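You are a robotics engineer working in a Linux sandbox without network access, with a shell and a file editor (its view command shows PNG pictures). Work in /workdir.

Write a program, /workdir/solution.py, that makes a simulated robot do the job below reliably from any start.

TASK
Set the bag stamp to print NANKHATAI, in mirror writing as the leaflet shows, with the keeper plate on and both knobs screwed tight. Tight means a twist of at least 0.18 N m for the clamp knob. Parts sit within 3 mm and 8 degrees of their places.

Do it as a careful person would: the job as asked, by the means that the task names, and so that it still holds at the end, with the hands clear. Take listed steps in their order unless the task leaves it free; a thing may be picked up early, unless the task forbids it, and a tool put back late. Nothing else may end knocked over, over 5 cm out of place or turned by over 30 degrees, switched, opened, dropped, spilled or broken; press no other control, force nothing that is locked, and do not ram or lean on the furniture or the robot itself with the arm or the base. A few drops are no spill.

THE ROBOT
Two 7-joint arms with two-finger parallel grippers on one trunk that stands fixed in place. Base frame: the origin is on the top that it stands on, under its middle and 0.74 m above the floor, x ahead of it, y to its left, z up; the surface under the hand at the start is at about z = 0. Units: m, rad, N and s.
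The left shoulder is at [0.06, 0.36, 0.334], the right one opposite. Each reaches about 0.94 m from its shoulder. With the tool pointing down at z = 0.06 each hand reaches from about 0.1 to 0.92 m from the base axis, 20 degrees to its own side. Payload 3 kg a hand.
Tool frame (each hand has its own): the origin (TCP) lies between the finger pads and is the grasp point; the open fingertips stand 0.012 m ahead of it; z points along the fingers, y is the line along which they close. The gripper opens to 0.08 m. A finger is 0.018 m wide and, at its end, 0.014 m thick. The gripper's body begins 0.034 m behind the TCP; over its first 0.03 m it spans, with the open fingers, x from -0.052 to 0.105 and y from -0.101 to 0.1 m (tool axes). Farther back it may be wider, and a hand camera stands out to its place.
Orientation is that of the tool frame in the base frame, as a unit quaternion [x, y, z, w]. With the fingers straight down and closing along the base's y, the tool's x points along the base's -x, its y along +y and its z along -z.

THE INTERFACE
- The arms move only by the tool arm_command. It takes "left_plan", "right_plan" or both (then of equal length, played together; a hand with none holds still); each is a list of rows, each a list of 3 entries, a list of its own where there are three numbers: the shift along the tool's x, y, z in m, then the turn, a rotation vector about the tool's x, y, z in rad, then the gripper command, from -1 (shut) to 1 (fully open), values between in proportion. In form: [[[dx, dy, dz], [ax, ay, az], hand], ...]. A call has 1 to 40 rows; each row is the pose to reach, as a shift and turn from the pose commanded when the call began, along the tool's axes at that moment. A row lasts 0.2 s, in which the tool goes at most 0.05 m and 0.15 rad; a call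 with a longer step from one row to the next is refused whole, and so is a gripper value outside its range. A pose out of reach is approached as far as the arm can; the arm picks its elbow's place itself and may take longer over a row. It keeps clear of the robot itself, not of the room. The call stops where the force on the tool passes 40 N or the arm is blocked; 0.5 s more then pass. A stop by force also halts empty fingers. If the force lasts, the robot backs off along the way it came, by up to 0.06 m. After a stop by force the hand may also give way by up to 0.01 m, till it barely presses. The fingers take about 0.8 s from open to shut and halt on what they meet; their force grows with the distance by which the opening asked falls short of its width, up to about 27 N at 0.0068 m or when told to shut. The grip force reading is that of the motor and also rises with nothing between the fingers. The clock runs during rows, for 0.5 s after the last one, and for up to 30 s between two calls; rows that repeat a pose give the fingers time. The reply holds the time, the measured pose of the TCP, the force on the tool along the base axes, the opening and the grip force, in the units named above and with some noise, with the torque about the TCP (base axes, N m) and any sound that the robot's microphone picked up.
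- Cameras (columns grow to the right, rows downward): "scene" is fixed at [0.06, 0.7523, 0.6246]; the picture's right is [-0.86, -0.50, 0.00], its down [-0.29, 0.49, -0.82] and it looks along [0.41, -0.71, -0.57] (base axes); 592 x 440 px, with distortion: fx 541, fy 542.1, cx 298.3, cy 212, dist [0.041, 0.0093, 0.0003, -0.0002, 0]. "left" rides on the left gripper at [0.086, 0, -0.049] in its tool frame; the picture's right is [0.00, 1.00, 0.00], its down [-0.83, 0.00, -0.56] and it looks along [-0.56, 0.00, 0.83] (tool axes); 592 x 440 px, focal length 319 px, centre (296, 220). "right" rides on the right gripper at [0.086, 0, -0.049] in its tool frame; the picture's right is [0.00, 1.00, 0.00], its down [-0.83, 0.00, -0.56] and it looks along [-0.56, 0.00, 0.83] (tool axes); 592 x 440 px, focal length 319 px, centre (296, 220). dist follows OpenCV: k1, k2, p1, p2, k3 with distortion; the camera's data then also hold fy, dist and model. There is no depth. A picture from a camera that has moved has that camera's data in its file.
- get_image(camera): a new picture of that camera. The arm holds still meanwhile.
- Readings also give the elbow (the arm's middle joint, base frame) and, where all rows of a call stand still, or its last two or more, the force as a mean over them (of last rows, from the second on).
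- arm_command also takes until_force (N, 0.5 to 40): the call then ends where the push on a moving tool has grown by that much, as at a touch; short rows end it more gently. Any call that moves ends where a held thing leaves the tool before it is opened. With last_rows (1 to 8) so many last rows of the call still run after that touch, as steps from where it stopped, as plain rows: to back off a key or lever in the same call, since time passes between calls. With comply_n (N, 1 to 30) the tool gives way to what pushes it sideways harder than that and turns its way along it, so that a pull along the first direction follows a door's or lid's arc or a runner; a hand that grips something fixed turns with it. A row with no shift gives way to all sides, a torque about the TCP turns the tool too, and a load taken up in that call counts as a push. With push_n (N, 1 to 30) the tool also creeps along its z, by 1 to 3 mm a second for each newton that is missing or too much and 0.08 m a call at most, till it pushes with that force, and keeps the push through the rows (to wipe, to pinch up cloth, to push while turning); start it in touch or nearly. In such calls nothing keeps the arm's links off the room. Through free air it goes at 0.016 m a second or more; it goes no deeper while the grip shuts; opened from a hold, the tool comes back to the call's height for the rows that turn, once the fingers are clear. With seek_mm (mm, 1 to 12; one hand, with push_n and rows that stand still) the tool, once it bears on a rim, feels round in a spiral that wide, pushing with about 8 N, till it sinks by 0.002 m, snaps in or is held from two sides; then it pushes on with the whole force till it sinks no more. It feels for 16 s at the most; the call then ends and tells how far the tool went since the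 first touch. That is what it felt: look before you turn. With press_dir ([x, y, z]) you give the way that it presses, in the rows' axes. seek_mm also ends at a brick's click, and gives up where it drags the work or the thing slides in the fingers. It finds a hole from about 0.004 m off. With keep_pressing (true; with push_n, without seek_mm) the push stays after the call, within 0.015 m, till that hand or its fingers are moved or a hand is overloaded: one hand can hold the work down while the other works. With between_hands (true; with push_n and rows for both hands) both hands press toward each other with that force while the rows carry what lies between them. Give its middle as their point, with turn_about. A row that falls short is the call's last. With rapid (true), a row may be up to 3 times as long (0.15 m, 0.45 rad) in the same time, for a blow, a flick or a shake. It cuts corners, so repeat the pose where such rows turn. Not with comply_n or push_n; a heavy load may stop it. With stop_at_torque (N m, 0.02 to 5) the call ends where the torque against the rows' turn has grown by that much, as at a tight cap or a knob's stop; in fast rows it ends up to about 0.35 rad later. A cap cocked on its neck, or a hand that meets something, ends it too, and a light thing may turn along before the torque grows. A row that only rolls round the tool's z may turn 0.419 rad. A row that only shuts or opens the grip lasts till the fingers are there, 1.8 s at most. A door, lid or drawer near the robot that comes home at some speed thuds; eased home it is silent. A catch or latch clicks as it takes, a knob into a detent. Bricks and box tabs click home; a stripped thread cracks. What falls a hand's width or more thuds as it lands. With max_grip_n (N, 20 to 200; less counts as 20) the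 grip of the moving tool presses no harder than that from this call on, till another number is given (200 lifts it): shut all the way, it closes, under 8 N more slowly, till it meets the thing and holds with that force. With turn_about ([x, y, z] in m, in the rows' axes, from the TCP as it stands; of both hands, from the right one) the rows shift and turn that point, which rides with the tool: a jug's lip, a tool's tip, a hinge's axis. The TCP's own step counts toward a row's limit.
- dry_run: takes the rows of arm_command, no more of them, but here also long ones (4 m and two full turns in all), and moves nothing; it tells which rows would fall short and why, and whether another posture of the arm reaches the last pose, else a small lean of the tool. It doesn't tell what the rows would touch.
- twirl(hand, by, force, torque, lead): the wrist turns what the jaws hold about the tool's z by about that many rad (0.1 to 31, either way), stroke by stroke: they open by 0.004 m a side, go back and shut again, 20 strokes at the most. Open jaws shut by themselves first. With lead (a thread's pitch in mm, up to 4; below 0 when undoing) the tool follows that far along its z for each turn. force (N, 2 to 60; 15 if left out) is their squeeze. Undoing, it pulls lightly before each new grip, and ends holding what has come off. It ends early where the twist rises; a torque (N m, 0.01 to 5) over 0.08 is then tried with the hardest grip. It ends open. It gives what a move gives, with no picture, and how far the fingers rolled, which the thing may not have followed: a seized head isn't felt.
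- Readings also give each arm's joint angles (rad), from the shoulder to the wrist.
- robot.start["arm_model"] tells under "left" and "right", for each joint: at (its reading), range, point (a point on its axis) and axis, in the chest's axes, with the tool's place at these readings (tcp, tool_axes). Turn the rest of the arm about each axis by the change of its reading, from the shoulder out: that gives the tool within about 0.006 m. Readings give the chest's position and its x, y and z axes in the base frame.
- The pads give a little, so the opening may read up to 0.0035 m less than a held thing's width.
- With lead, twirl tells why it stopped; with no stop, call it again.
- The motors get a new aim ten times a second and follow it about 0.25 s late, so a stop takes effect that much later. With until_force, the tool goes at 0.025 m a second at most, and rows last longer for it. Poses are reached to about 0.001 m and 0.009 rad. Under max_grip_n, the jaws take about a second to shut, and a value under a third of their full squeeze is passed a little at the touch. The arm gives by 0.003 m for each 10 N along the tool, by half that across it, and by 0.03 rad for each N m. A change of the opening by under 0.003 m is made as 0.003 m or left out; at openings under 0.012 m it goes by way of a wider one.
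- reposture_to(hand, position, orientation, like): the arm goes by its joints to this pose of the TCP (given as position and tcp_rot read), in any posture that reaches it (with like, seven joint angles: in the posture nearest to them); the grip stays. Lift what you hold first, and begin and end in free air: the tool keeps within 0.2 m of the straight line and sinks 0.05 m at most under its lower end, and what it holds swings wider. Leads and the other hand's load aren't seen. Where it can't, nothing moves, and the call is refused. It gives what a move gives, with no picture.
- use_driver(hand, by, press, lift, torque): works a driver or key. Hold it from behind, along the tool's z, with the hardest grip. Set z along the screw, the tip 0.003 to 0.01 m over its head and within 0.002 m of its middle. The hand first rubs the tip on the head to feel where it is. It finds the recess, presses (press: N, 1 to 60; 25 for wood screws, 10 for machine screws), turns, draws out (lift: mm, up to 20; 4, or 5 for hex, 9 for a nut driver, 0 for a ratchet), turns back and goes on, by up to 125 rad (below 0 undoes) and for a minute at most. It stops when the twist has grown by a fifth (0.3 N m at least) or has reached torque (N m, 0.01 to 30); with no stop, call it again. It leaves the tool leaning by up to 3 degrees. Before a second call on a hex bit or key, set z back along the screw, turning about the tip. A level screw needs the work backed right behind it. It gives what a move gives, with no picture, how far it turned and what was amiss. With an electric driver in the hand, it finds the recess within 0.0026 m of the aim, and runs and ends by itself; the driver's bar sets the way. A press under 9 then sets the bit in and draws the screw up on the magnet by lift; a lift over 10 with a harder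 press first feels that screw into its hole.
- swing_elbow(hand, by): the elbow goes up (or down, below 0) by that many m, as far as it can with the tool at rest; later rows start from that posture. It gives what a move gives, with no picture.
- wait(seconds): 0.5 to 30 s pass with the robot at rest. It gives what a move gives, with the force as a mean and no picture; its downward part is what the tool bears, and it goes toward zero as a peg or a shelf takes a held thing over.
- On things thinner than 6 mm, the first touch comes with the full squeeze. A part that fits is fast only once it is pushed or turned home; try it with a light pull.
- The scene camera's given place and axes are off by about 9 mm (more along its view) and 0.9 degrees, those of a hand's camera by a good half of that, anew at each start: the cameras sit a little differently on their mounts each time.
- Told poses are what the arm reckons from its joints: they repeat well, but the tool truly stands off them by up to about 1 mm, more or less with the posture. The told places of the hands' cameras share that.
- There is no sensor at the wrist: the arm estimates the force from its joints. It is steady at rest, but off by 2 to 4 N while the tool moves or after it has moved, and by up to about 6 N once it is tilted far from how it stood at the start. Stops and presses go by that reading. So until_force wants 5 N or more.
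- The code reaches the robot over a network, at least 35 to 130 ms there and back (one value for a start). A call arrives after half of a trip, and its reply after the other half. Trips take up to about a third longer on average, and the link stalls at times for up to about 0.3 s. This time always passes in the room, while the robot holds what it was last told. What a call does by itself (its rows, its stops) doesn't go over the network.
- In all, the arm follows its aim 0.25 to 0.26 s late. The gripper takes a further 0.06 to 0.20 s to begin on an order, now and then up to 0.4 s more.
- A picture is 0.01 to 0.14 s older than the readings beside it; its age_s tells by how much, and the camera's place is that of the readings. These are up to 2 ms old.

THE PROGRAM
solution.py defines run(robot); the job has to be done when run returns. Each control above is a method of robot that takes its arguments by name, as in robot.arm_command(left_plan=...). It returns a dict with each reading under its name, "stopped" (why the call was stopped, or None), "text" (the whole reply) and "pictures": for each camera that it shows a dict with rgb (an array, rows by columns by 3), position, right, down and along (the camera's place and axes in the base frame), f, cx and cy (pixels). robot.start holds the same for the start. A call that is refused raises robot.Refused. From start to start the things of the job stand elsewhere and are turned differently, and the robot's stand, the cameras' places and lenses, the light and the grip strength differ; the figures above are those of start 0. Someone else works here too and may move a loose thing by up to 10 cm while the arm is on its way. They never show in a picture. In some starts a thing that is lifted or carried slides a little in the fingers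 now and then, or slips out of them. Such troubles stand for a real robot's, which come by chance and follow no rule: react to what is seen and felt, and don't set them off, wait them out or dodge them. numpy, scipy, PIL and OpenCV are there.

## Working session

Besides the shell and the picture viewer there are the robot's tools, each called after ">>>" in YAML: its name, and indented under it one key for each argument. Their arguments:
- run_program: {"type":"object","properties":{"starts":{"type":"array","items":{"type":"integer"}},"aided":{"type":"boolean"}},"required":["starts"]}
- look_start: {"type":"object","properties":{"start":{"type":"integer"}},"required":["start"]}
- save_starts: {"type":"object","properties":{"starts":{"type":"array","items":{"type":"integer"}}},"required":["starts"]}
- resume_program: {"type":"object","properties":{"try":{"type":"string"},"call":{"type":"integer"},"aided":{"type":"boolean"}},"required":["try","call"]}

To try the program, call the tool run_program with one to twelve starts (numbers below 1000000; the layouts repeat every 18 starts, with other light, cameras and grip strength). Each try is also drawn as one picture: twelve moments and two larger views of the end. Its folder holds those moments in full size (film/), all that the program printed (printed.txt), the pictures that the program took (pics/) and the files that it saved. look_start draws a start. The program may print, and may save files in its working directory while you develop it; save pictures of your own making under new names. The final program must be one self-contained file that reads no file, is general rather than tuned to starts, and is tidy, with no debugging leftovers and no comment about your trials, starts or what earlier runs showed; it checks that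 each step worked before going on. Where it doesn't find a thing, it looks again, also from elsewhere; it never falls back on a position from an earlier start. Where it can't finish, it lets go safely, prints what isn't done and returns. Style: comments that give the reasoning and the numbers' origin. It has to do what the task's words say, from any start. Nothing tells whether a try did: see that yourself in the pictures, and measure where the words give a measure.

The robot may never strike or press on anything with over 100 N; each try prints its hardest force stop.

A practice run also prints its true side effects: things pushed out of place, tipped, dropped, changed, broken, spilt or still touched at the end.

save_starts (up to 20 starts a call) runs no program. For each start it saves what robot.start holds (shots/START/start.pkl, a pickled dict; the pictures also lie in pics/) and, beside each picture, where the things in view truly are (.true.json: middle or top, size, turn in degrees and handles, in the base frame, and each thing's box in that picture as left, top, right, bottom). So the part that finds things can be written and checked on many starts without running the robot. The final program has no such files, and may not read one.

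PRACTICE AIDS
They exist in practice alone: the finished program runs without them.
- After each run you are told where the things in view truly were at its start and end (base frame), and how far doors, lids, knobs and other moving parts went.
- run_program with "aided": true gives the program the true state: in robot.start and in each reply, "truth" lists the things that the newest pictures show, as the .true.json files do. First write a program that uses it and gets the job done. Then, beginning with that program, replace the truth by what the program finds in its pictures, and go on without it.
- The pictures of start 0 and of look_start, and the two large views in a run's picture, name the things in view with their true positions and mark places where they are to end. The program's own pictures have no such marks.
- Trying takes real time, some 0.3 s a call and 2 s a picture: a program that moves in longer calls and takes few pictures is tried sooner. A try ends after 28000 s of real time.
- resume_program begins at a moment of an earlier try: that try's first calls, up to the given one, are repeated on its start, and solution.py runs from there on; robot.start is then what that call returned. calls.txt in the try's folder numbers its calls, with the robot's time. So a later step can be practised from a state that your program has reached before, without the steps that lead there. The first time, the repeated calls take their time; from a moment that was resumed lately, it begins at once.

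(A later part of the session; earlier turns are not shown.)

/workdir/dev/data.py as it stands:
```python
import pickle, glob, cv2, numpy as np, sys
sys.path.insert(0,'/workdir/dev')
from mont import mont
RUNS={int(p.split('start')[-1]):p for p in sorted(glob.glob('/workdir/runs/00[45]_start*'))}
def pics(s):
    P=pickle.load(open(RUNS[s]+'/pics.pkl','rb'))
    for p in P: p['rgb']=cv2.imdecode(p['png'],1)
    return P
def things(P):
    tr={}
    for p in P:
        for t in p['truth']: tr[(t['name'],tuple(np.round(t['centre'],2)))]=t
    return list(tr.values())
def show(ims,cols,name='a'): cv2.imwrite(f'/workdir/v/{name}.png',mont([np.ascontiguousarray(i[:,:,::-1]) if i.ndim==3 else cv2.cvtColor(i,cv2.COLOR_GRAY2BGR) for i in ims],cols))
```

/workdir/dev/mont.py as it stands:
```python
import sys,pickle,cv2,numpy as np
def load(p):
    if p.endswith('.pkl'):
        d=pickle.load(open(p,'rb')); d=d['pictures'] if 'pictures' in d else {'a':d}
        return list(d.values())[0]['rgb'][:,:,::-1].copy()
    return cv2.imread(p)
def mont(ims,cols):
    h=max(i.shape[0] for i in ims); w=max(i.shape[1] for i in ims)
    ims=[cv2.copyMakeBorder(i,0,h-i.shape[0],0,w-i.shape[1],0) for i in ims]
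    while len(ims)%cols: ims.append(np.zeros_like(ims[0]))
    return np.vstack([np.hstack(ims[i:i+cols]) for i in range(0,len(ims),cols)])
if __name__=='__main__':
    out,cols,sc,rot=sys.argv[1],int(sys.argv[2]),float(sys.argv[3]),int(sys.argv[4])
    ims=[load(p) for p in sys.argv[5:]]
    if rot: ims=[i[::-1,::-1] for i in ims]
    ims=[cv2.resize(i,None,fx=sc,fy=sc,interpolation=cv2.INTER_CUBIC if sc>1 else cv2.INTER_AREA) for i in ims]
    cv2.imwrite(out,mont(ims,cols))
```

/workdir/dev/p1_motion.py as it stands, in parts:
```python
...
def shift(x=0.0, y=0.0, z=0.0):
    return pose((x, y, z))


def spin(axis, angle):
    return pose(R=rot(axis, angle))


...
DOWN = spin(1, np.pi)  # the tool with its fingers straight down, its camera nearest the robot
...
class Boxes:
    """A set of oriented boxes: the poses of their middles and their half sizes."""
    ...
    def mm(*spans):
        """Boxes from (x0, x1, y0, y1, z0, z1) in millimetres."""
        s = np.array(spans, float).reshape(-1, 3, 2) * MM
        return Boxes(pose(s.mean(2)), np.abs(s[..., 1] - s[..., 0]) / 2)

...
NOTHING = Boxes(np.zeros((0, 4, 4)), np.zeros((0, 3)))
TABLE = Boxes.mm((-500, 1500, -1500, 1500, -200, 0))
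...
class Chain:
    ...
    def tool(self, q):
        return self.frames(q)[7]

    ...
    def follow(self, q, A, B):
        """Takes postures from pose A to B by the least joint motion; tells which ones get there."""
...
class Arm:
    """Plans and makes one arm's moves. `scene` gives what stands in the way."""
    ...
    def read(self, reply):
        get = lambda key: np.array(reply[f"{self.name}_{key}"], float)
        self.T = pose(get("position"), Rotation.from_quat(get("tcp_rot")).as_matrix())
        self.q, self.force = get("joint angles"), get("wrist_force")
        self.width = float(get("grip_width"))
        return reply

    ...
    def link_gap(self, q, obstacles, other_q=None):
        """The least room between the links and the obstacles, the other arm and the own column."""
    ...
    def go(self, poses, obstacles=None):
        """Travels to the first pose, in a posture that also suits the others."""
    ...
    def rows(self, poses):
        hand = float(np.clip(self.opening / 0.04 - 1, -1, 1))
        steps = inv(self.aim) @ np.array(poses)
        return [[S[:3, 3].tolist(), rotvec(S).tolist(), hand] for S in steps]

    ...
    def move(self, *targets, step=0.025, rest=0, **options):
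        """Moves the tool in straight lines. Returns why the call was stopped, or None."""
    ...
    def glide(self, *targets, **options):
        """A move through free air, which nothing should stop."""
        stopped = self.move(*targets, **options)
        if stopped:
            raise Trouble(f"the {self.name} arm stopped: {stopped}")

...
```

>>> run_program:
  starts: [0]
  aided: true

```text
start 0: the program crashed; ended at 283 s after 109 calls; force stops 0; side effects: st knob1 is still touched; picture: runs/006_start0/film.png
truly, at the start (base frame, m): stamp holder middle [0.305, -0.105, 0.017], turned 152.0 degrees; letter n block middle [0.2, 0.206, 0.007], turned 52.0 degrees; letter a block middle [0.486, 0.326, 0.011], turned -71.0 degrees; letter n block middle [0.267, 0.27, 0.024], turned -124.0 degrees; letter k block middle [0.22, 0.095, 0.016], turned -93.0 degrees; letter h block middle [0.261, 0.116, 0.024], turned -32.0 degrees; letter a block middle [0.322, 0.355, 0.011], turned -164.0 degrees; letter t block middle [0.264, 0.31, 0.024], turned 10.0 degrees; letter a block middle [0.394, 0.063, 0.011], turned -174.0 degrees; letter i block middle [0.229, 0.291, 0.024], turned 174.0 degrees; keeper plate middle [0.363, -0.321, 0.022], turned -11.0 degrees; clamp knob middle [0.302, -0.248, 0.014], turned -153.0 degrees; clamp knob middle [0.275, -0.372, 0.014], turned -4.0 degrees; stamp leaflet middle [0.629, -0.112, 0.133], turned -89.0 degrees; letter l block middle [0.406, 0.236, 0.024], turned -91.0 degrees; keeper board middle [0.359, -0.34, 0.01], turned -101.0 degrees
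truly, at the end (base frame, m): stamp holder middle [0.302, -0.105, 0.017], turned 152.0 degrees; letter n block middle [0.2, 0.206, 0.007], turned 52.0 degrees; letter a block middle [0.486, 0.326, 0.011], turned -71.0 degrees; letter n block middle [0.267, 0.27, 0.024], turned -124.0 degrees; letter k block middle [0.287, -0.097, 0.024], turned 152.0 degrees; letter h block middle [0.302, -0.104, 0.024], turned 152.0 degrees; letter a block middle [0.322, 0.355, 0.011], turned -164.0 degrees; letter t block middle [0.264, 0.31, 0.024], turned 10.0 degrees; letter a block middle [0.394, 0.063, 0.011], turned -174.0 degrees; letter i block middle [0.229, 0.291, 0.024], turned 174.0 degrees; keeper plate middle [0.302, -0.104, 0.02], turned -28.0 degrees; clamp knob middle [0.201, -0.051, 0.028], turned 176.0 degrees; clamp knob middle [0.274, -0.371, 0.114], turned -4.0 degrees; keeper board middle [0.359, -0.34, 0.01], turned -101.0 degrees; red towel middle [0.47, -0.584, 0.021], its own corners [[0.528, -0.678, 0.004], [0.454, -0.611, 0.001], [0.38, -0.579, 0.005], [0.515, -0.52, 0.007]], 20% lying open; stamp leaflet middle [0.629, -0.112, 0.133], turned -89.0 degrees
Traceback (most recent call last):
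  File "solution.py", line 395, in reposture
    reply = self.read(self.robot.reposture_to(
                      ~~~~~~~~~~~~~~~~~~~~~~~^
Refused: it found no way there; nothing moved

During handling of the above exception, another exception occurred:

Traceback (most recent call last):
  File "solution.py", line 536, in run
    R.go([shift(z=0.05)@T,T]);S(R,'over',R.move(shift(z=0.016)@T,rest=3)); pic(R,'over','knob,holder')
    ~~~~^^^^^^^^^^^^^^^^^^^^^
  File "solution.py", line 427, in go
    raise problem
  File "solution.py", line 421, in go
    self.reposture(q)
    ~~~~~~~~~~~~~~^^^
  File "solution.py", line 399, in reposture
    raise Trouble(f"the {self.name} arm can't take a posture: {refusal}")
<run_path>.Trouble: the right arm can't take a posture: it found no way there; nothing moved
```

```bash
cd /workdir && cut -c1-900 runs/006_start0/log.txt
```

```text
costs [(np.float64(3.6323594679925764), 0), (np.float64(3.9066414444628186), 1)]
pic above [('letter k block', [0.22, 0.095, 0.016], -93.0, 0)]
down None p [219.5  95.   24.5] F [ 1.7 -0.2  1.2] w 29.6
pic around [('letter k block', [0.22, 0.095, 0.016], -93.0, 0)]
grip None p [219.5  95.   24.4] F [ 1.7 -0.2  1.3] w 18.7
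pic gripped [('letter k block', [0.219, 0.095, 0.016], -93.0, 0)]
up None p [219.6  95.   84.4] F [ 1.9 -0.5  0.4] w 18.7
pic held [('letter k block', [0.22, 0.095, 0.075], -93.0, 0)]
over None p [289.  -96.3  46.5] F [ 1.5 -1.1  0.5] w 18.4
pic over [('stamp holder', [0.305, -0.105, 0.017], 152.0, 0), ('letter k block', [0.289, -0.097, 0.034], 152.0, 0)]
in stopped in row 8 (left hand): the force on the tool changed by as much as was asked; the commanded pose now lies on the row's line, as far along as the tool got p [289.4 -97.1  36. ] F [ 1.9 -0.4  1.3] w 18.4
target [289.10694333 -96.54951187  32.5       ]
pic in [('stamp holder', [0.305, -0.105, 0.017], 152.0, 0), ('letter k block', [0.289, -0.097, 0.024], 152.0, 0)]
time: 32.0
left_position: [0.2894, -0.0971, 0.036]
left_tcp_rot: [0.971, -0.241, 0.0, 0.002]
left_wrist_force: [1.9, -0.2, 1.0]
left_mean force: [1.88, -0.23, 1.05]
left_ft_torque: [-0.01, 0.26, -0.07]
left_grip_width: 0.0184
left_gripper_force: 15.7
left_joint angles: [0.986, 0.476, 0.099, 2.328, -0.133, 0.339, -2.429]
left_elbow: [0.1732, 0.1741, 0.577]
right_position: [0.3611, -0.5594, 0.42]
right_tcp_rot: [0.246, 0.969, 0.0, 0.001]
right_wrist_force: [-1.7, 0.5, -1.4]
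right_mean force: [-1.48, 0.49, -1.47]
right_ft_torque: [0.04, -0.11, -0.26]
right_grip_width: 0.0799
right_gripper_force: 0.2
right_joint angles: [-0.539, -0.632, -0.037, 2.442, -0.023, 1.33, -0.066]
right_elbow: [-0.0451, -0.3009, 0.6378]
chest position: [0.0001, 0.0, 0.3339]
chest axes: [[1.0, 0.0, 0.0], [0.0, 1.0, 0.0], [0.0, 0.0, 1.0]]
still None p [289.4 -97.1  36. ] F [ 1.9 -0.2  0.9] w 18.4
open None p [289.4 -97.1  35.9] F [ 2.  -0.2  0.7] w 28.6
up None p [288.8 -96.2  95.7] F [-0.1  1.2  0.8] w 28.6
pic after [('stamp holder', [0.305, -0.105, 0.017], 152.0, 0), ('letter k block', [0.289, -0.097, 0.024], 152.0, 0)]
costs [(np.float64(3.0462579916416366), 0), (np.float64(2.8039094852087443), 1)]
pic above [('letter h block', [0.261, 0.116, 0.024], -32.0, 0)]
down None p [260.5 116.4  32.4] F [ 2.4 -0.2  0.2] w 28.6
pic around [('letter h block', [0.261, 0.116, 0.024], -32.0, 0)]
grip None p [260.5 116.3  32.4] F [ 2.3 -0.2  0.3] w 18.7
pic gripped [('letter h block', [0.26, 0.116, 0.024], -32.0, 0)]
up None p [261.  116.4  93. ] F [1.6 0.2 0.1] w 18.7
pic held [('letter h block', [0.261, 0.116, 0.084], -32.0, 0)]
over None p [ 305.1 -104.8   46.3] F [2.8 0.3 0. ] w 18.7
pic over [('stamp holder', [0.305, -0.105, 0.017], 152.0, 0), ('letter h block', [0.305, -0.105, 0.038], 152.0, 0)]
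in stopped in row 9 (left hand): the force on the tool changed by as much as was asked; the commanded pose now lies on the row's line, as far along as the tool got p [ 305.3 -105.1   32.4] F [2.3 0.7 0.8] w 18.7
target [ 305.  -105.    32.5]
pic in [('stamp holder', [0.305, -0.105, 0.017], 152.0, 0), ('letter h block', [0.305, -0.105, 0.024], 152.0, 0)]
time: 54.8
left_position: [0.3053, -0.1051, 0.0324]
left_tcp_rot: [0.244, 0.97, -0.001, 0.0]
left_wrist_force: [2.3, 0.8, 0.6]
left_mean force: [2.25, 0.71, 0.67]
left_ft_torque: [-0.08, 0.37, 0.04]
left_grip_width: 0.0187
left_gripper_force: 16.3
left_joint angles: [1.037, 0.508, 0.04, 2.276, -0.052, 0.358, 0.63]
left_elbow: [0.1718, 0.1641, 0.5699]
right_position: [0.3611, -0.5594, 0.42]
right_tcp_rot: [0.246, 0.969, 0.0, 0.001]
right_wrist_force: [-1.6, 0.5, -1.7]
right_mean force: [-1.68, 0.5, -1.7]
right_ft_torque: [0.01, -0.18, -0.29]
right_grip_width: 0.0799
right_gripper_force: 0.1
right_joint angles: [-0.539, -0.632, -0.037, 2.442, -0.023, 1.33, -0.066]
right_elbow: [-0.0451, -0.3009, 0.6378]
chest position: [0.0001, 0.0, 0.3339]
chest axes: [[1.0, 0.0, 0.0], [0.0, 1.0, 0.0], [0.0, 0.0, 1.0]]
still None p [ 305.3 -105.1   32.4] F [2.2 0.7 0.6] w 18.7
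open None p [ 305.3 -105.1   32.4] F [ 2.3  0.8 -0.1] w 28.6
up None p [ 304.3 -105.    92.3] F [ 2.  -0.5  0.6] w 28.6
pic after [('stamp holder', [0.305, -0.105, 0.017], 152.0, 0), ('letter h block', [0.305, -0.105, 0.024], 152.0, 0)]
costs [(np.float64(3.5854763767671525), 0), (np.float64(4.1704676764130575), 1)]
pic above [('keeper plate', [0.363, -0.321, 0.022], -11.0, 0)]
down None p [ 363.1 -320.9   30.8] F [-0.8  0.6 -0.6] w 56.1
grip None p [ 363.1 -320.8   30.8] F [-0.4  1.  -0.7] w 41.5
pic gripped [('keeper plate', [0.363, -0.321, 0.022], -11.0, 0)]
up None p [ 362.5 -320.8   90.3] F [-0.3  1.4 -4.9] w 41.5
pic held [('keeper plate', [0.363, -0.321, 0.082], -11.0, 0)]
over None p [ 305.3 -105.    53.5] F [-2.1  1.1 -4. ] w 41.5
pic over [('stamp holder', [0.305, -0.105, 0.017], 152.0, 0), ('keeper plate', [0.305, -0.105, 0.043], -28.0, 0)]
in stopped in row 14 (right hand): the force on the tool changed by as much as was asked; the commanded pose now lies on the row's line, as far along as the tool got p [ 304.7 -104.5   31.1] F [-1.4  0.8 -2.8] w 41.5
target [ 305.  -105.    28.5]
pic in [('stamp holder', [0.305, -0.105, 0.017], 152.0, 0), ('keeper plate', [0.305, -0.104, 0.02], -28.0, 0)]
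up None p [ 304.4 -104.8   90.5] F [-2.3  0.9 -2.4] w 55.8
pic after [('stamp holder', [0.305, -0.105, 0.017], 152.0, 0), ('keeper plate', [0.305, -0.104, 0.02], -28.0, 0)]
costs [(np.float64(3.6244477967998754), 0), (np.float64(3.303543814461922), 1)]
pic above [('clamp knob', [0.302, -0.248, 0.014], -153.0, 0), ('clamp knob', [0.275, -0.372, 0.014], -4.0, 0)]
down None p [ 301.9 -247.9   22.5] F [-0.7  0.  -0.2] w 37.7
grip None p [ 301.9 -247.9   22.5] F [-0.7  0.2 -0.2] w 24.8
pic gripped [('clamp knob', [0.302, -0.248, 0.014], -153.0, 0), ('clamp knob', [0.275, -0.372, 0.014], -4.0, 0)]
up None p [ 301.4 -247.8   82.1] F [-0.8 -0.7 -1.9] w 24.8
pic held [('clamp knob', [0.302, -0.248, 0.074], -153.0, 0), ('clamp knob', [0.275, -0.372, 0.014], -4.0, 0)]
over None p [203.4 -50.8  52.9] F [-1.1 -0.4 -1.5] w 24.8
pic over [('stamp holder', [0.305, -0.105, 0.017], 152.0, 0), ('clamp knob', [0.203, -0.051, 0.044], -153.0, 0), ('clamp knob', [0.275, -0.372, 0.014], -4.0, 0)]
in stopped in row 7 (right hand): the force on the tool changed by as much as was asked; the commanded pose now lies on the row's line, as far along as the tool got p [203.4 -51.   42.6] F [-0.5 -0.1 -0.7] w 24.8
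target [203.46102682 -51.01077028  36.5       ]
pic in [('stamp holder', [0.305, -0.105, 0.017], 152.0, 0), ('clamp knob', [0.203, -0.051, 0.034], -153.0, 0), ('clamp knob', [0.275, -0.372, 0.014], -4.0, 0)]
time: 160.2
left_position: [0.3598, 0.5602, 0.4198]
left_tcp_rot: [-0.247, 0.969, 0.001, 0.002]
left_wrist_force: [1.3, -1.1, -0.1]
left_mean force: [1.33, -1.19, -0.07]
left_ft_torque: [-0.1, 0.04, 0.03]
left_grip_width: 0.0286
left_gripper_force: 0.1
left_joint angles: [-0.545, -0.635, -0.035, 2.445, -0.021, 1.328, -0.07]
left_elbow: [-0.045, 0.3001, 0.6371]
right_position: [0.2033, -0.0503, 0.0405]
right_tcp_rot: [0.995, -0.099, -0.004, 0.0]
right_wrist_force: [-0.9, 0.6, -1.8]
right_mean force: [-1.04, 0.66, -1.79]
right_ft_torque: [-0.16, -0.04, -0.11]
right_grip_width: 0.0398
right_gripper_force: 0.0
right_joint angles: [0.937, 0.482, 0.271, 2.325, 2.817, -0.37, 1.681]
right_elbow: [0.1712, -0.172, 0.5771]
chest position: [0.0001, 0.0, 0.3339]
chest axes: [[1.0, 0.0, 0.0], [0.0, 1.0, 0.0], [0.0, 0.0, 1.0]]
fingers rolled: 17.279
strokes: 7
None
pic twirl [('stamp holder', [0.305, -0.105, 0.017], 152.0, 0), ('clamp knob', [0.203, -0.051, 0.031], -57.0, 0), ('clamp knob', [0.275, -0.372, 0.014], -4.0, 0)]
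time: 221.7
left_position: [0.3598, 0.5602, 0.4198]
left_tcp_rot: [-0.247, 0.969, 0.001, 0.002]
left_wrist_force: [1.6, -1.3, -0.7]
left_mean force: [1.64, -1.3, -0.72]
left_ft_torque: [-0.02, 0.13, -0.02]
left_grip_width: 0.0286
left_gripper_force: 0.1
left_joint angles: [-0.545, -0.635, -0.037, 2.445, -0.021, 1.328, -0.07]
left_elbow: [-0.045, 0.3001, 0.6371]
right_position: [0.2018, -0.0506, 0.0388]
right_tcp_rot: [0.994, -0.108, -0.003, -0.006]
right_wrist_force: [-0.6, 0.6, -1.1]
right_mean force: [-0.64, 0.61, -1.77]
right_ft_torque: [-0.12, -0.16, -0.26]
right_grip_width: 0.0388
right_gripper_force: 0.1
right_joint angles: [0.97, 0.475, 0.232, 2.332, 2.859, -0.349, 1.66]
right_elbow: [0.166, -0.171, 0.5778]
chest position: [0.0001, 0.0, 0.3339]
chest axes: [[1.0, 0.0, 0.0], [0.0, 1.0, 0.0], [0.0, 0.0, 1.0]]
fingers rolled: 15.708
strokes: 6
None
pic twirl [('stamp holder', [0.303, -0.105, 0.017], 152.0, 0), ('clamp knob', [0.201, -0.051, 0.029], 123.0, 0), ('clamp knob', [0.275, -0.372, 0.014], -4.0, 0)]
time: 264.2
left_position: [0.3598, 0.5602, 0.4198]
left_tcp_rot: [-0.247, 0.969, 0.001, 0.002]
left_wrist_force: [1.6, -1.2, -1.2]
left_mean force: [1.57, -1.23, -1.09]
left_ft_torque: [0.01, 0.15, -0.04]
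left_grip_width: 0.0286
left_gripper_force: 0.2
left_joint angles: [-0.545, -0.635, -0.037, 2.445, -0.021, 1.328, -0.068]
left_elbow: [-0.045, 0.3001, 0.6371]
right_position: [0.2009, -0.0506, 0.0378]
right_tcp_rot: [0.652, 0.758, 0.004, -0.005]
right_wrist_force: [-0.6, 1.0, -1.9]
right_mean force: [-0.44, 0.95, -1.94]
right_ft_torque: [-0.23, -0.04, -0.28]
right_grip_width: 0.0388
right_gripper_force: 0.2
right_joint angles: [0.56, 0.565, 0.771, 2.447, 2.138, -0.452, 0.475]
right_elbow: [0.215, -0.1952, 0.5691]
chest position: [0.0001, 0.0, 0.3339]
chest axes: [[1.0, 0.0, 0.0], [0.0, 1.0, 0.0], [0.0, 0.0, 1.0]]
fingers rolled: 4.992
strokes: 5
stopped: the twist at the wrist rose to the torque asked for
the twist at the wrist rose to the torque asked for
pic twirl [('stamp holder', [0.302, -0.105, 0.017], 152.0, 0), ('clamp knob', [0.201, -0.051, 0.028], 176.0, 0), ('clamp knob', [0.275, -0.372, 0.014], -4.0, 0)]
up None p [200.3 -50.8  97.5] F [-1.8  2.  -1.4] w 38.8
pic after [('stamp holder', [0.302, -0.105, 0.017], 152.0, 0), ('clamp knob', [0.201, -0.051, 0.028], 176.0, 0), ('clamp knob', [0.275, -0.372, 0.014], -4.0, 0)]
costs [(np.float64(5.084346659169242), 0), (np.float64(3.758624569423711), 1)]
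pic above [('clamp knob', [0.201, -0.051, 0.028], 176.0, 0), ('clamp knob', [0.275, -0.372, 0.014], -4.0, 0)]
down None p [ 274.9 -372.4   22.2] F [-2.4  1.   0. ] w 38.8
grip None p [ 275.  -372.3   22. ] F [-2.3  0.8  0.1] w 25.2
pic gripped [('clamp knob', [0.201, -0.051, 0.028], 176.0, 0), ('clamp knob', [0.275, -0.372, 0.014], -4.0, 0)]
up None p [ 274.5 -372.1   82.3] F [-1.2  1.5 -1.2] w 25.2
pic held [('clamp knob', [0.201, -0.051, 0.028], 176.0, 0), ('clamp knob', [0.274, -0.372, 0.074], -4.0, 0)]
```

```bash
cd /workdir && cat > dev/sh.py <<'E'
import sys; sys.path.insert(0,'/workdir/dev')
from data import *
P=pickle.load(open(sys.argv[1]+'/pics.pkl','rb'))
idx=eval('list('+sys.argv[2]+')'); sc=float(sys.argv[4]) if len(sys.argv)>4 else 1
ims=[]
for i in idx:
    im=cv2.imdecode(P[i]['png'],1); im=cv2.resize(im,None,fx=sc,fy=sc,interpolation=cv2.INTER_AREA if sc<1 else cv2.INTER_CUBIC); cv2.putText(im,f"{i} {P[i]['label']}",(5,18),0,0.6,(0,255,0),2); ims.append(im)
show(ims,int(sys.argv[3]))
E
python3 dev/sh.py runs/006_start0 '[0,1,3,4,5,6,11,13,14,16,17,19]' 3 0.9
```

```text
(no output)
```

View /workdir/v/a.png

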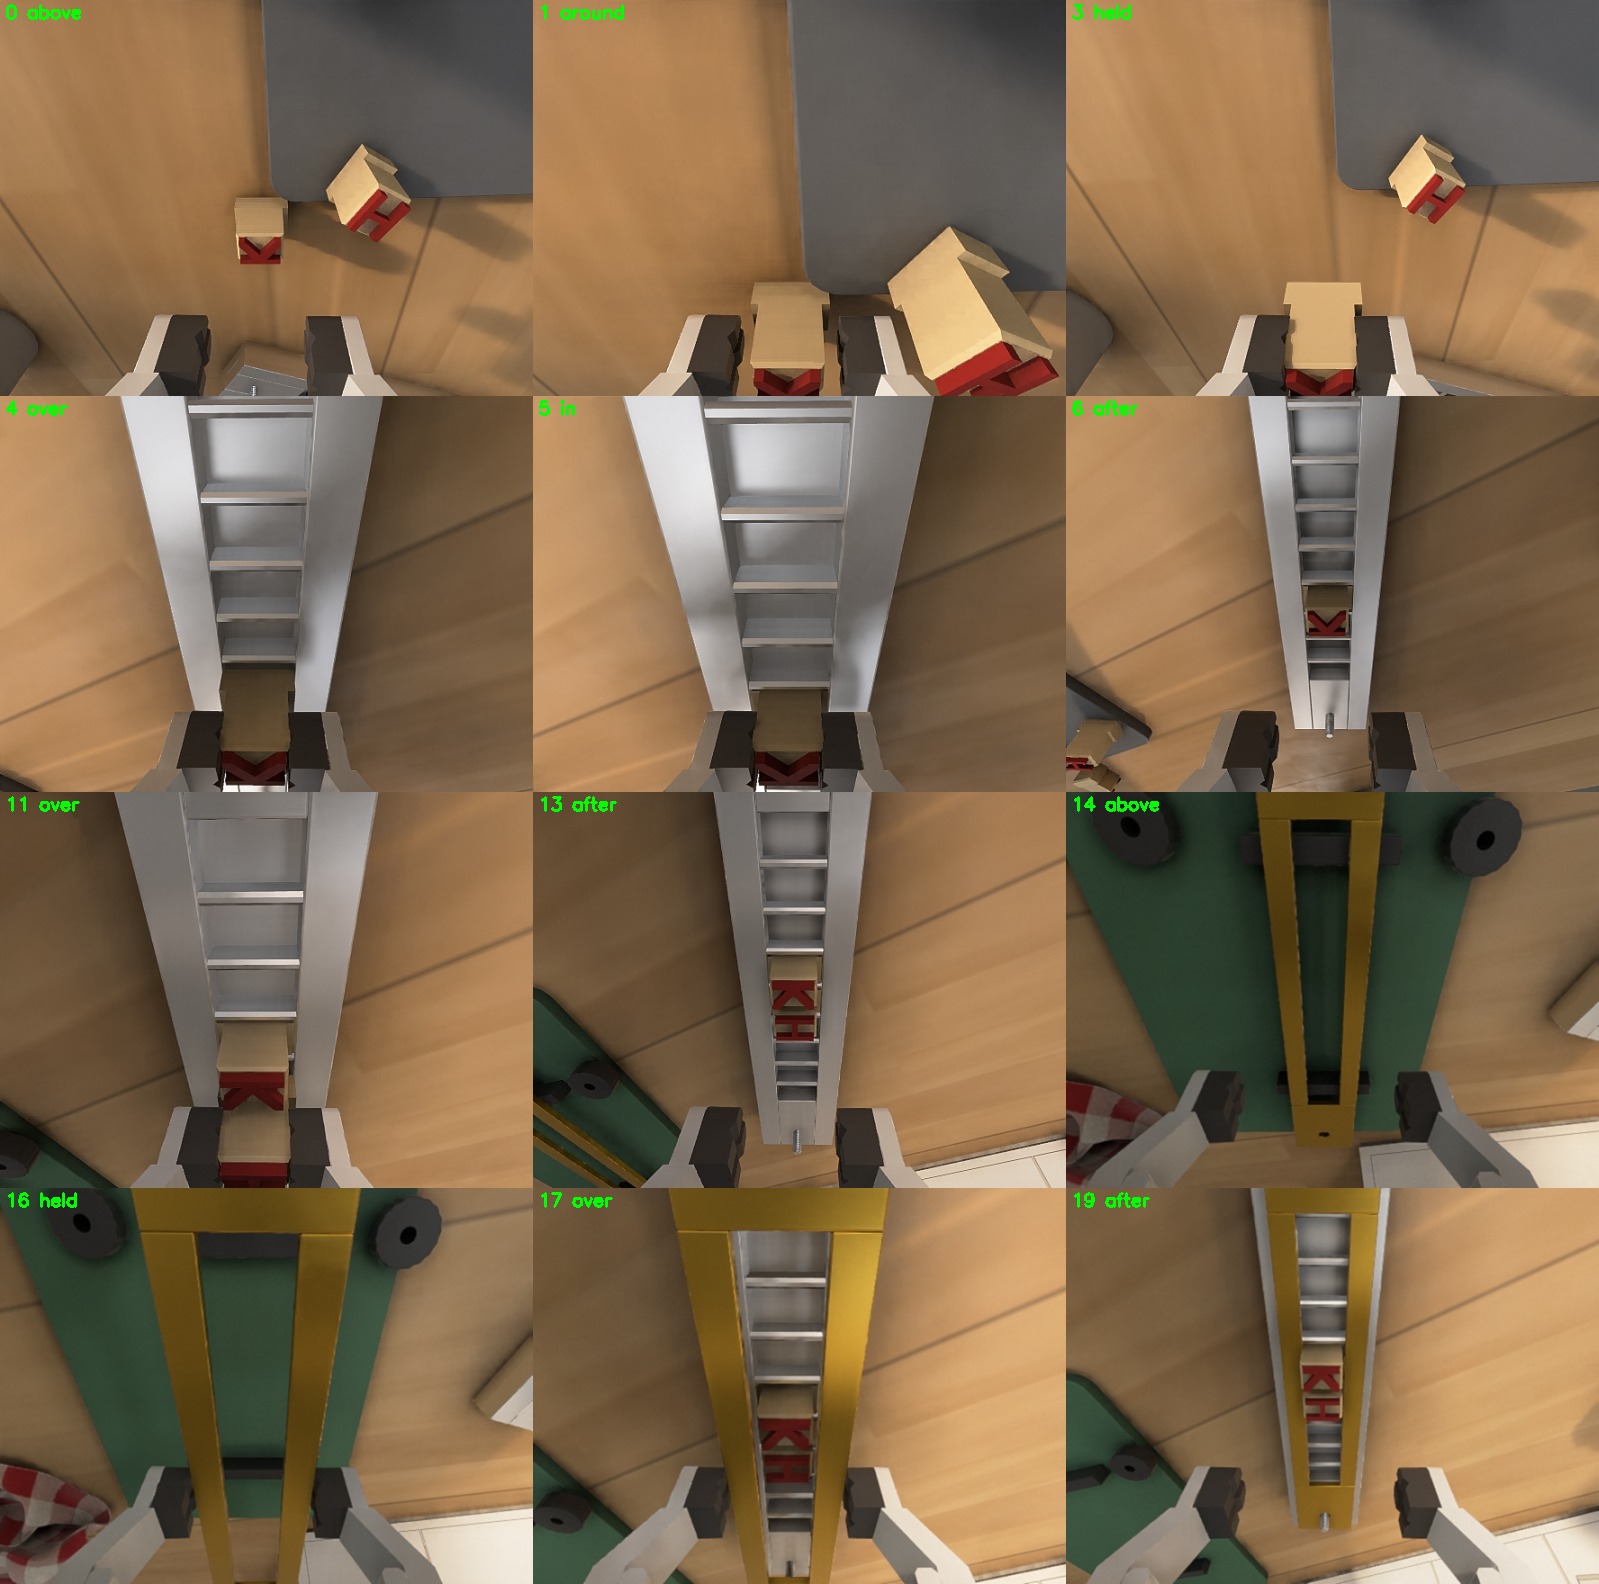

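```bash
cd /workdir && python3 dev/sh.py runs/006_start0 '[20,21,22,23,24,25,26,27,28]' 3 0.8; tail -12 runs/006_start0/calls.txt | cut -c1-400; grep -h -B1 -A1 trouble runs/00[45]*/log.txt | cut -c1-250; grep -h -i "refus" runs/00[45]*/calls.txt | cut -c1-400
```

```text
93 268.4 s reposture_to
94 270.4 s reposture_to
95 272.9 s reposture_to
96 275.4 s reposture_to
97 275.5 s dry_run
98 275.6 s get_image
99 277.4 s arm_command
100 278.6 s arm_command
101 278.7 s get_image
102 280.0 s arm_command
103 280.1 s get_image
104 282.3 s reposture_to
left block cost 0.42 yaw 0.00 err [ 0.12 -0.3   0.26] q [0.14 0.14 0.27 2.65 0.06 0.5  0.36] cpu 0.09
trouble block the left arm can't take a posture: it found no way there; nothing moved
left block cost 1.25 yaw -1.05 err [-0.36  0.51  0.29] q [ 1.27  0.21 -0.81  2.62 -0.18  0.81 -0.45] cpu 0.11
trouble block the left arm can't take a posture: it found no way there; nothing moved
left block cost 1.58 yaw -0.52 err [ 0.09 -0.54 -0.01] q [ 0.46  0.18  0.    2.55 -0.04  0.93 -0.03] cpu 0.10
--
no view block
trouble block the left arm can't take a posture: it found no way there; nothing moved
left block cost 2.57 yaw 0.00 err [0.09 0.1  0.49] q [-1.81  0.97  1.46  2.75 -1.02  1.35  0.7 ] cpu 0.06
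--
left block cost 0.78 yaw 0.00 err [-0.61 -0.6  -0.01] q [-1.13  0.93  1.34  2.54 -0.81  1.16  0.98] cpu 0.08
trouble block the left arm can't take a posture: it found no way there; nothing moved
left block cost 1.97 yaw 0.00 err [-0.41  0.2  -0.51] q [-0.73  0.12  0.63  2.67 -0.14  0.88  0.03] cpu 0.10
--
right knob cost 1.28 yaw -3.14 err [0.19 0.1  0.23] q [ 1.84  0.32 -1.11  2.67 -2.48 -0.18  0.14] cpu 0.09
trouble knob the right arm can't take a posture: it found no way there; nothing moved
park [-0.66 -0.64  0.06  2.44  0.03  1.33 -0.12]
```

View /workdir/v/a.png

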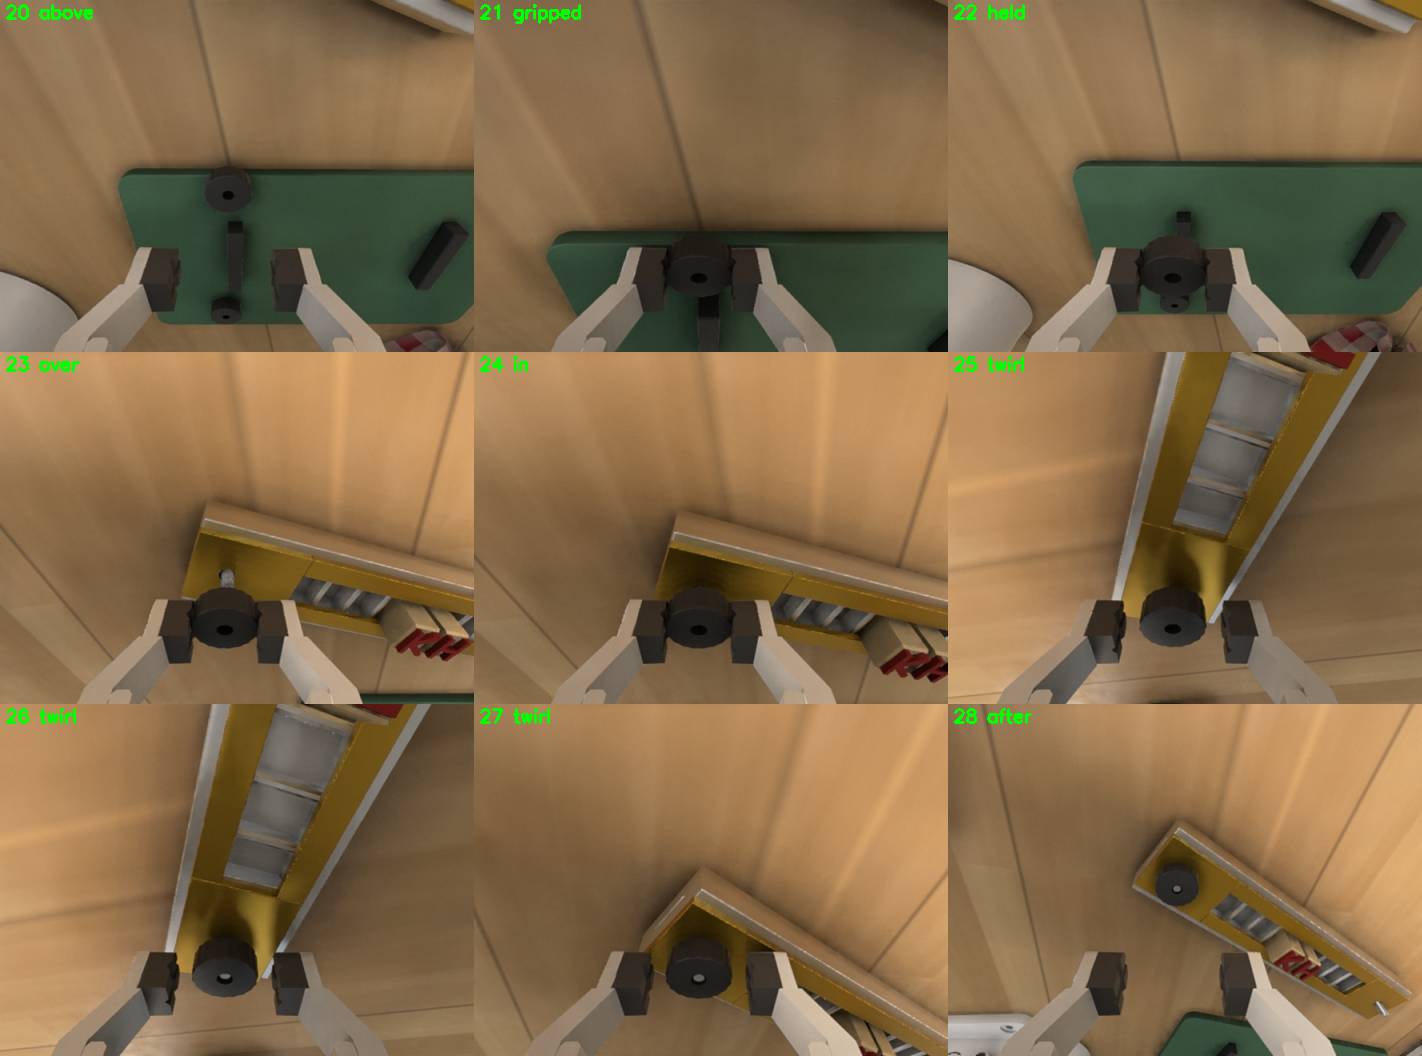

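```bash
cd /workdir && cat > dev/e5.py <<'E'
import pickle, time
class Sc:
    def __init__(s, st):
        s.b=TABLE+Boxes.mm((150,520,-600,600,0,42),(760,900,-1000,1000,0,1000),(450,600,-420,340,0,100),(500,700,-420,340,0,200),(550,700,-420,340,0,280))
    def obstacles(s): return s.b
def run(robot):
    log=open('log.txt','w')
    def P(*a): print(*a,file=log,flush=True)
    st=robot.start; sc=Sc(st)
    L=Arm(robot,'left',sc); R=Arm(robot,'right',sc); L.other=R; R.other=L
    rng=np.random.default_rng(int(abs(L.T[0,3])*1e5)+int(abs(R.T[1,3])*1e4))
    def park(a):
        s=1 if a is L else -1
        a.go([shift(0.36,0.56*s,0.42)@spin(2,0.5*s)@DOWN])
    for a in (L,R): a.glide(shift(z=0.38-a.T[2,3])@a.aim,step=0.045)
    park(L); park(R)
    data=[]
    real=Arm.reposture
    def logged(a,q):
        q0=a.q.copy()
        try: real(a,q); data.append(dict(kind='move',arm=a.name,q0=q0,q=q,got=a.q.copy(),other=a.other.q.copy(),ok=True))
        except Trouble as e: data.append(dict(kind='move',arm=a.name,q0=q0,q=q,other=a.other.q.copy(),ok=False,why=str(e))); raise
    Arm.reposture=logged
    for a,own,n in ((L,True,22),(R,False,10),(R,True,8)):
        col=(a if own else a.other).chain.shoulder*[1,1,0]
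        for i in range(n):
            az=rng.uniform(-1.3,1.3) if own else rng.uniform(-1.5,0.3); z=rng.uniform(0.07,0.12)
            Rr=spin(2,rng.uniform(-np.pi,np.pi))@DOWN@spin(1,rng.uniform(-.5,.5))
            at=lambda r: shift(*(col+[r*np.cos(az),r*np.sin(az),z]))@Rr
            try: a.go([at(0.29)])
            except Trouble as e: P('skip',e); continue
            rs=np.arange(0.28,0.05,-0.006); qs=[]; q=a.q[None]; A=at(0.29)
            for r in rs:
                q,ok=a.chain.follow(q,A,at(r)); A=at(r)
                if not ok[0]: break
                qs.append(q[0])
            if not qs: continue
            txt=robot.dry_run(**{a.name+'_plan':a.rows([at(r) for r in rs])})['text']
            gap=a.link_gap(np.array(qs),NOTHING); q0=a.q.copy(); refused=[]
            for k in range(len(qs)-1,-1,-1):
                if gap[k]<-0.04: continue
                T=a.chain.tool(qs[k])
                try: o=a.read(robot.reposture_to(hand=a.name,position=T[:3,3].tolist(),like=qs[k].tolist(),orientation=Rotation.from_matrix(T[:3,:3]).as_quat().tolist())); a.aim=a.T
                except robot.Refused as e: refused.append((qs[k],str(e))); continue
                data.append(dict(kind='edge',arm=a.name,own=own,q0=q0,q=qs[k],got=a.q.copy(),refused=refused,other=a.other.q.copy(),txt=txt,qs=qs))
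                P(a.name,own,'r %.3f of %.3f'%(rs[k],rs[len(qs)-1]),'gap %.3f'%gap[k],'dq %.2f'%np.abs(a.q-qs[k]).max(),o['stopped'],a.q.round(2),len(refused),refused[-1][1] if refused else '','|',txt)
                try: logged(a,q0)
                except Trouble as e: P('back',e); a.move(at(0.29))
                break
        try: park(a)
        except Trouble as e: P('park',e); break
        pickle.dump(data,open('data.pkl','wb'))
    pickle.dump(data,open('data.pkl','wb'))
E
cat dev/p1_motion.py dev/e5.py > solution.py
```

```text
(no output)
```

>>> run_program:
  starts: [0,1,2,3]
  aided: true

```text
start 0: the program ran to its end; ended at 339 s after 363 calls; force stops 0; side effects: none; picture: runs/007_start0/film.png
truly, at the start (base frame, m): stamp holder middle [0.305, -0.105, 0.017], turned 152.0 degrees; letter n block middle [0.2, 0.206, 0.007], turned 52.0 degrees; letter a block middle [0.486, 0.326, 0.011], turned -71.0 degrees; letter n block middle [0.267, 0.27, 0.024], turned -124.0 degrees; letter k block middle [0.22, 0.095, 0.016], turned -93.0 degrees; letter h block middle [0.261, 0.116, 0.024], turned -32.0 degrees; letter a block middle [0.322, 0.355, 0.011], turned -164.0 degrees; letter t block middle [0.264, 0.31, 0.024], turned 10.0 degrees; letter a block middle [0.394, 0.063, 0.011], turned -174.0 degrees; letter i block middle [0.229, 0.291, 0.024], turned 174.0 degrees; keeper plate middle [0.363, -0.321, 0.022], turned -11.0 degrees; clamp knob middle [0.302, -0.248, 0.014], turned -153.0 degrees; clamp knob middle [0.275, -0.372, 0.014], turned -4.0 degrees; stamp leaflet middle [0.629, -0.112, 0.133], turned -89.0 degrees; letter l block middle [0.406, 0.236, 0.024], turned -91.0 degrees; keeper board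 middle [0.359, -0.34, 0.01], turned -101.0 degrees
truly, at the end (base frame, m): stamp holder middle [0.305, -0.105, 0.017], turned 152.0 degrees; letter n block middle [0.2, 0.206, 0.007], turned 52.0 degrees; letter a block middle [0.486, 0.326, 0.011], turned -71.0 degrees; letter n block middle [0.267, 0.27, 0.024], turned -124.0 degrees; letter k block middle [0.22, 0.095, 0.016], turned -93.0 degrees; letter h block middle [0.261, 0.116, 0.024], turned -32.0 degrees; letter a block middle [0.322, 0.355, 0.011], turned -164.0 degrees; letter t block middle [0.264, 0.31, 0.024], turned 10.0 degrees; letter a block middle [0.394, 0.063, 0.011], turned -174.0 degrees; letter i block middle [0.229, 0.291, 0.024], turned 174.0 degrees; keeper plate middle [0.363, -0.321, 0.022], turned -11.0 degrees; red towel middle [0.47, -0.584, 0.021], its own corners [[0.528, -0.678, 0.004], [0.454, -0.611, 0.001], [0.38, -0.579, 0.005], [0.515, -0.52, 0.007]], 20% lying open

start 1: the program ran to its end; ended at 357 s after 397 calls; force stops 5, the hardest at 40 N; side effects: none; picture: runs/007_start1/film.png
truly, at the start (base frame, m): stamp holder middle [0.345, 0.049, 0.017], turned -13.0 degrees; letter n block middle [0.403, 0.441, 0.007], turned 142.0 degrees; letter a block middle [0.352, 0.248, 0.024], turned -52.0 degrees; letter n block middle [0.338, 0.349, 0.024], turned -180.0 degrees; letter k block middle [0.303, 0.243, 0.024], turned 100.0 degrees; letter h block middle [0.443, 0.368, 0.024], turned -101.0 degrees; letter a block middle [0.252, 0.336, 0.024], turned -141.0 degrees; letter t block middle [0.352, 0.207, 0.024], turned 104.0 degrees; letter a block middle [0.349, 0.295, 0.024], turned 61.0 degrees; letter i block middle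 [0.33, 0.396, 0.024], turned -149.0 degrees; keeper plate middle [0.364, -0.229, 0.022], turned -3.0 degrees; clamp knob middle [0.379, -0.17, 0.014], turned 44.0 degrees; clamp knob middle [0.235, -0.298, 0.014], turned -113.0 degrees; stamp leaflet middle [0.625, 0.012, 0.133], turned -91.0 degrees; letter l block middle [0.405, 0.335, 0.024], turned -90.0 degrees; letter board middle [0.335, 0.31, 0.004], turned -90.0 degrees
truly, at the end (base frame, m): stamp holder middle [0.345, 0.049, 0.017], turned -13.0 degrees; letter n block middle [0.403, 0.441, 0.007], turned 142.0 degrees; letter a block middle [0.352, 0.248, 0.024], turned -52.0 degrees; letter n block middle [0.338, 0.349, 0.024], turned -180.0 degrees; letter k block middle [0.303, 0.243, 0.024], turned 100.0 degrees; letter h block middle [0.443, 0.368, 0.024], turned -101.0 degrees; letter a block middle [0.252, 0.336, 0.024], turned -141.0 degrees; letter t block middle [0.352, 0.207, 0.024], turned 104.0 degrees; letter a block middle [0.349, 0.295, 0.024], turned 61.0 degrees; letter i block middle [0.33, 0.396, 0.024], turned -149.0 degrees; keeper plate middle [0.364, -0.229, 0.022], turned -3.0 degrees; clamp knob middle [0.379, -0.17, 0.014], turned 44.0 degrees; clamp knob middle [0.235, -0.298, 0.014], turned -113.0 degrees; red towel middle [0.47, -0.484, 0.021], its own corners [[0.528, -0.578, 0.004], [0.454, -0.51, 0.001], [0.38, -0.479, 0.005], [0.516, -0.42, 0.007]], 20% lying open

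start 2: the program ran to its end; ended at 350 s after 379 calls; force stops 1, the hardest at 42 N; side effects: none; picture: runs/007_start2/film.png
truly, at the start (base frame, m): stamp holder middle [0.3, 0.006, 0.017], turned -19.0 degrees; letter n block middle [0.354, 0.293, 0.024], turned 94.0 degrees; letter a block middle [0.33, 0.365, 0.024], turned 121.0 degrees; letter n block middle [0.369, 0.455, 0.024], turned 36.0 degrees; letter k block middle [0.276, 0.434, 0.024], turned -107.0 degrees; letter h block middle [0.34, 0.331, 0.024], turned 115.0 degrees; letter a block middle [0.377, 0.247, 0.016], turned -23.0 degrees; letter t block middle [0.418, 0.465, 0.024], turned 130.0 degrees; letter a block middle [0.19, 0.453, 0.007], turned -13.0 degrees; letter i block middle [0.419, 0.349, 0.024], turned 111.0 degrees; keeper plate middle [0.355, -0.165, 0.022], turned 0.0 degrees; clamp knob middle [0.421, -0.232, 0.014], turned -71.0 degrees; clamp knob middle [0.387, -0.104, 0.014], turned 142.0 degrees; stamp leaflet middle [0.616, 0.079, 0.133], turned -88.0 degrees; letter l block middle [0.403, 0.416, 0.024], turned -83.0 degrees; letter board middle [0.337, 0.382, 0.004], turned -83.0 degrees
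truly, at the end (base frame, m): stamp holder middle [0.3, 0.006, 0.017], turned -19.0 degrees; letter n block middle [0.354, 0.293, 0.024], turned 94.0 degrees; letter a block middle [0.33, 0.365, 0.024], turned 121.0 degrees; letter n block middle [0.369, 0.455, 0.024], turned 36.0 degrees; letter k block middle [0.276, 0.434, 0.024], turned -107.0 degrees; letter h block middle [0.34, 0.331, 0.024], turned 115.0 degrees; letter a block middle [0.377, 0.247, 0.016], turned -23.0 degrees; letter t block middle [0.418, 0.465, 0.024], turned 130.0 degrees; letter a block middle [0.19, 0.453, 0.007], turned -13.0 degrees; letter i block middle [0.419, 0.349, 0.024], turned 111.0 degrees; keeper plate middle [0.355, -0.165, 0.022], turned 0.0 degrees; clamp knob middle [0.421, -0.232, 0.014], turned -71.0 degrees; clamp knob middle [0.387, -0.104, 0.014], turned 142.0 degrees; letter l block middle [0.403, 0.416, 0.024], turned -83.0 degrees; red towel middle [0.47, -0.434, 0.021], its own corners [[0.528, -0.528, 0.004], [0.454, -0.461, 0.001], [0.38, -0.429, 0.005], [0.515, -0.37, 0.007]], 20% lying open

start 3: the program ran to its end; ended at 331 s after 319 calls; force stops 0; side effects: none; picture: runs/007_start3/film.png
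truly, at the start (base frame, m): stamp holder middle [0.303, -0.138, 0.017], turned 8.0 degrees; letter n block middle [0.285, 0.264, 0.024], turned 13.0 degrees; letter a block middle [0.417, 0.3, 0.024], turned 173.0 degrees; letter n block middle [0.243, 0.269, 0.024], turned 131.0 degrees; letter k block middle [0.483, 0.269, 0.011], turned 79.0 degrees; letter h block middle [0.325, 0.131, 0.024], turned -121.0 degrees; letter a block middle [0.382, 0.159, 0.024], turned -48.0 degrees; letter t block middle [0.279, 0.071, 0.007], turned -141.0 degrees; letter a block middle [0.404, 0.08, 0.007], turned 68.0 degrees; letter i block middle [0.463, 0.239, 0.007], turned -170.0 degrees; keeper plate middle [0.353, -0.297, 0.022], turned 1.0 degrees; clamp knob middle [0.31, -0.351, 0.014], turned -156.0 degrees; stamp leaflet middle [0.622, -0.03, 0.133], turned -92.0 degrees; letter l block middle [0.405, 0.235, 0.024], turned -90.0 degrees; keeper board middle [0.353, -0.317, 0.01], turned -89.0 degrees; letter board middle [0.335, 0.21, 0.004], turned -90.0 degrees
truly, at the end (base frame, m): stamp holder middle [0.303, -0.138, 0.017], turned 8.0 degrees; letter n block middle [0.285, 0.264, 0.024], turned 13.0 degrees; letter a block middle [0.417, 0.3, 0.024], turned 173.0 degrees; letter n block middle [0.243, 0.269, 0.024], turned 131.0 degrees; letter k block middle [0.483, 0.269, 0.011], turned 79.0 degrees; letter h block middle [0.325, 0.131, 0.024], turned -121.0 degrees; letter a block middle [0.382, 0.159, 0.024], turned -48.0 degrees; letter t block middle [0.279, 0.071, 0.007], turned -141.0 degrees; letter a block middle [0.404, 0.08, 0.007], turned 68.0 degrees; letter i block middle [0.463, 0.239, 0.007], turned -170.0 degrees; keeper plate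 middle [0.353, -0.297, 0.022], turned 1.0 degrees; clamp knob middle [0.31, -0.351, 0.014], turned -156.0 degrees; red towel middle [0.47, -0.584, 0.021], its own corners [[0.528, -0.678, 0.004], [0.454, -0.61, 0.001], [0.38, -0.579, 0.005], [0.516, -0.52, 0.007]], 20% lying open
```

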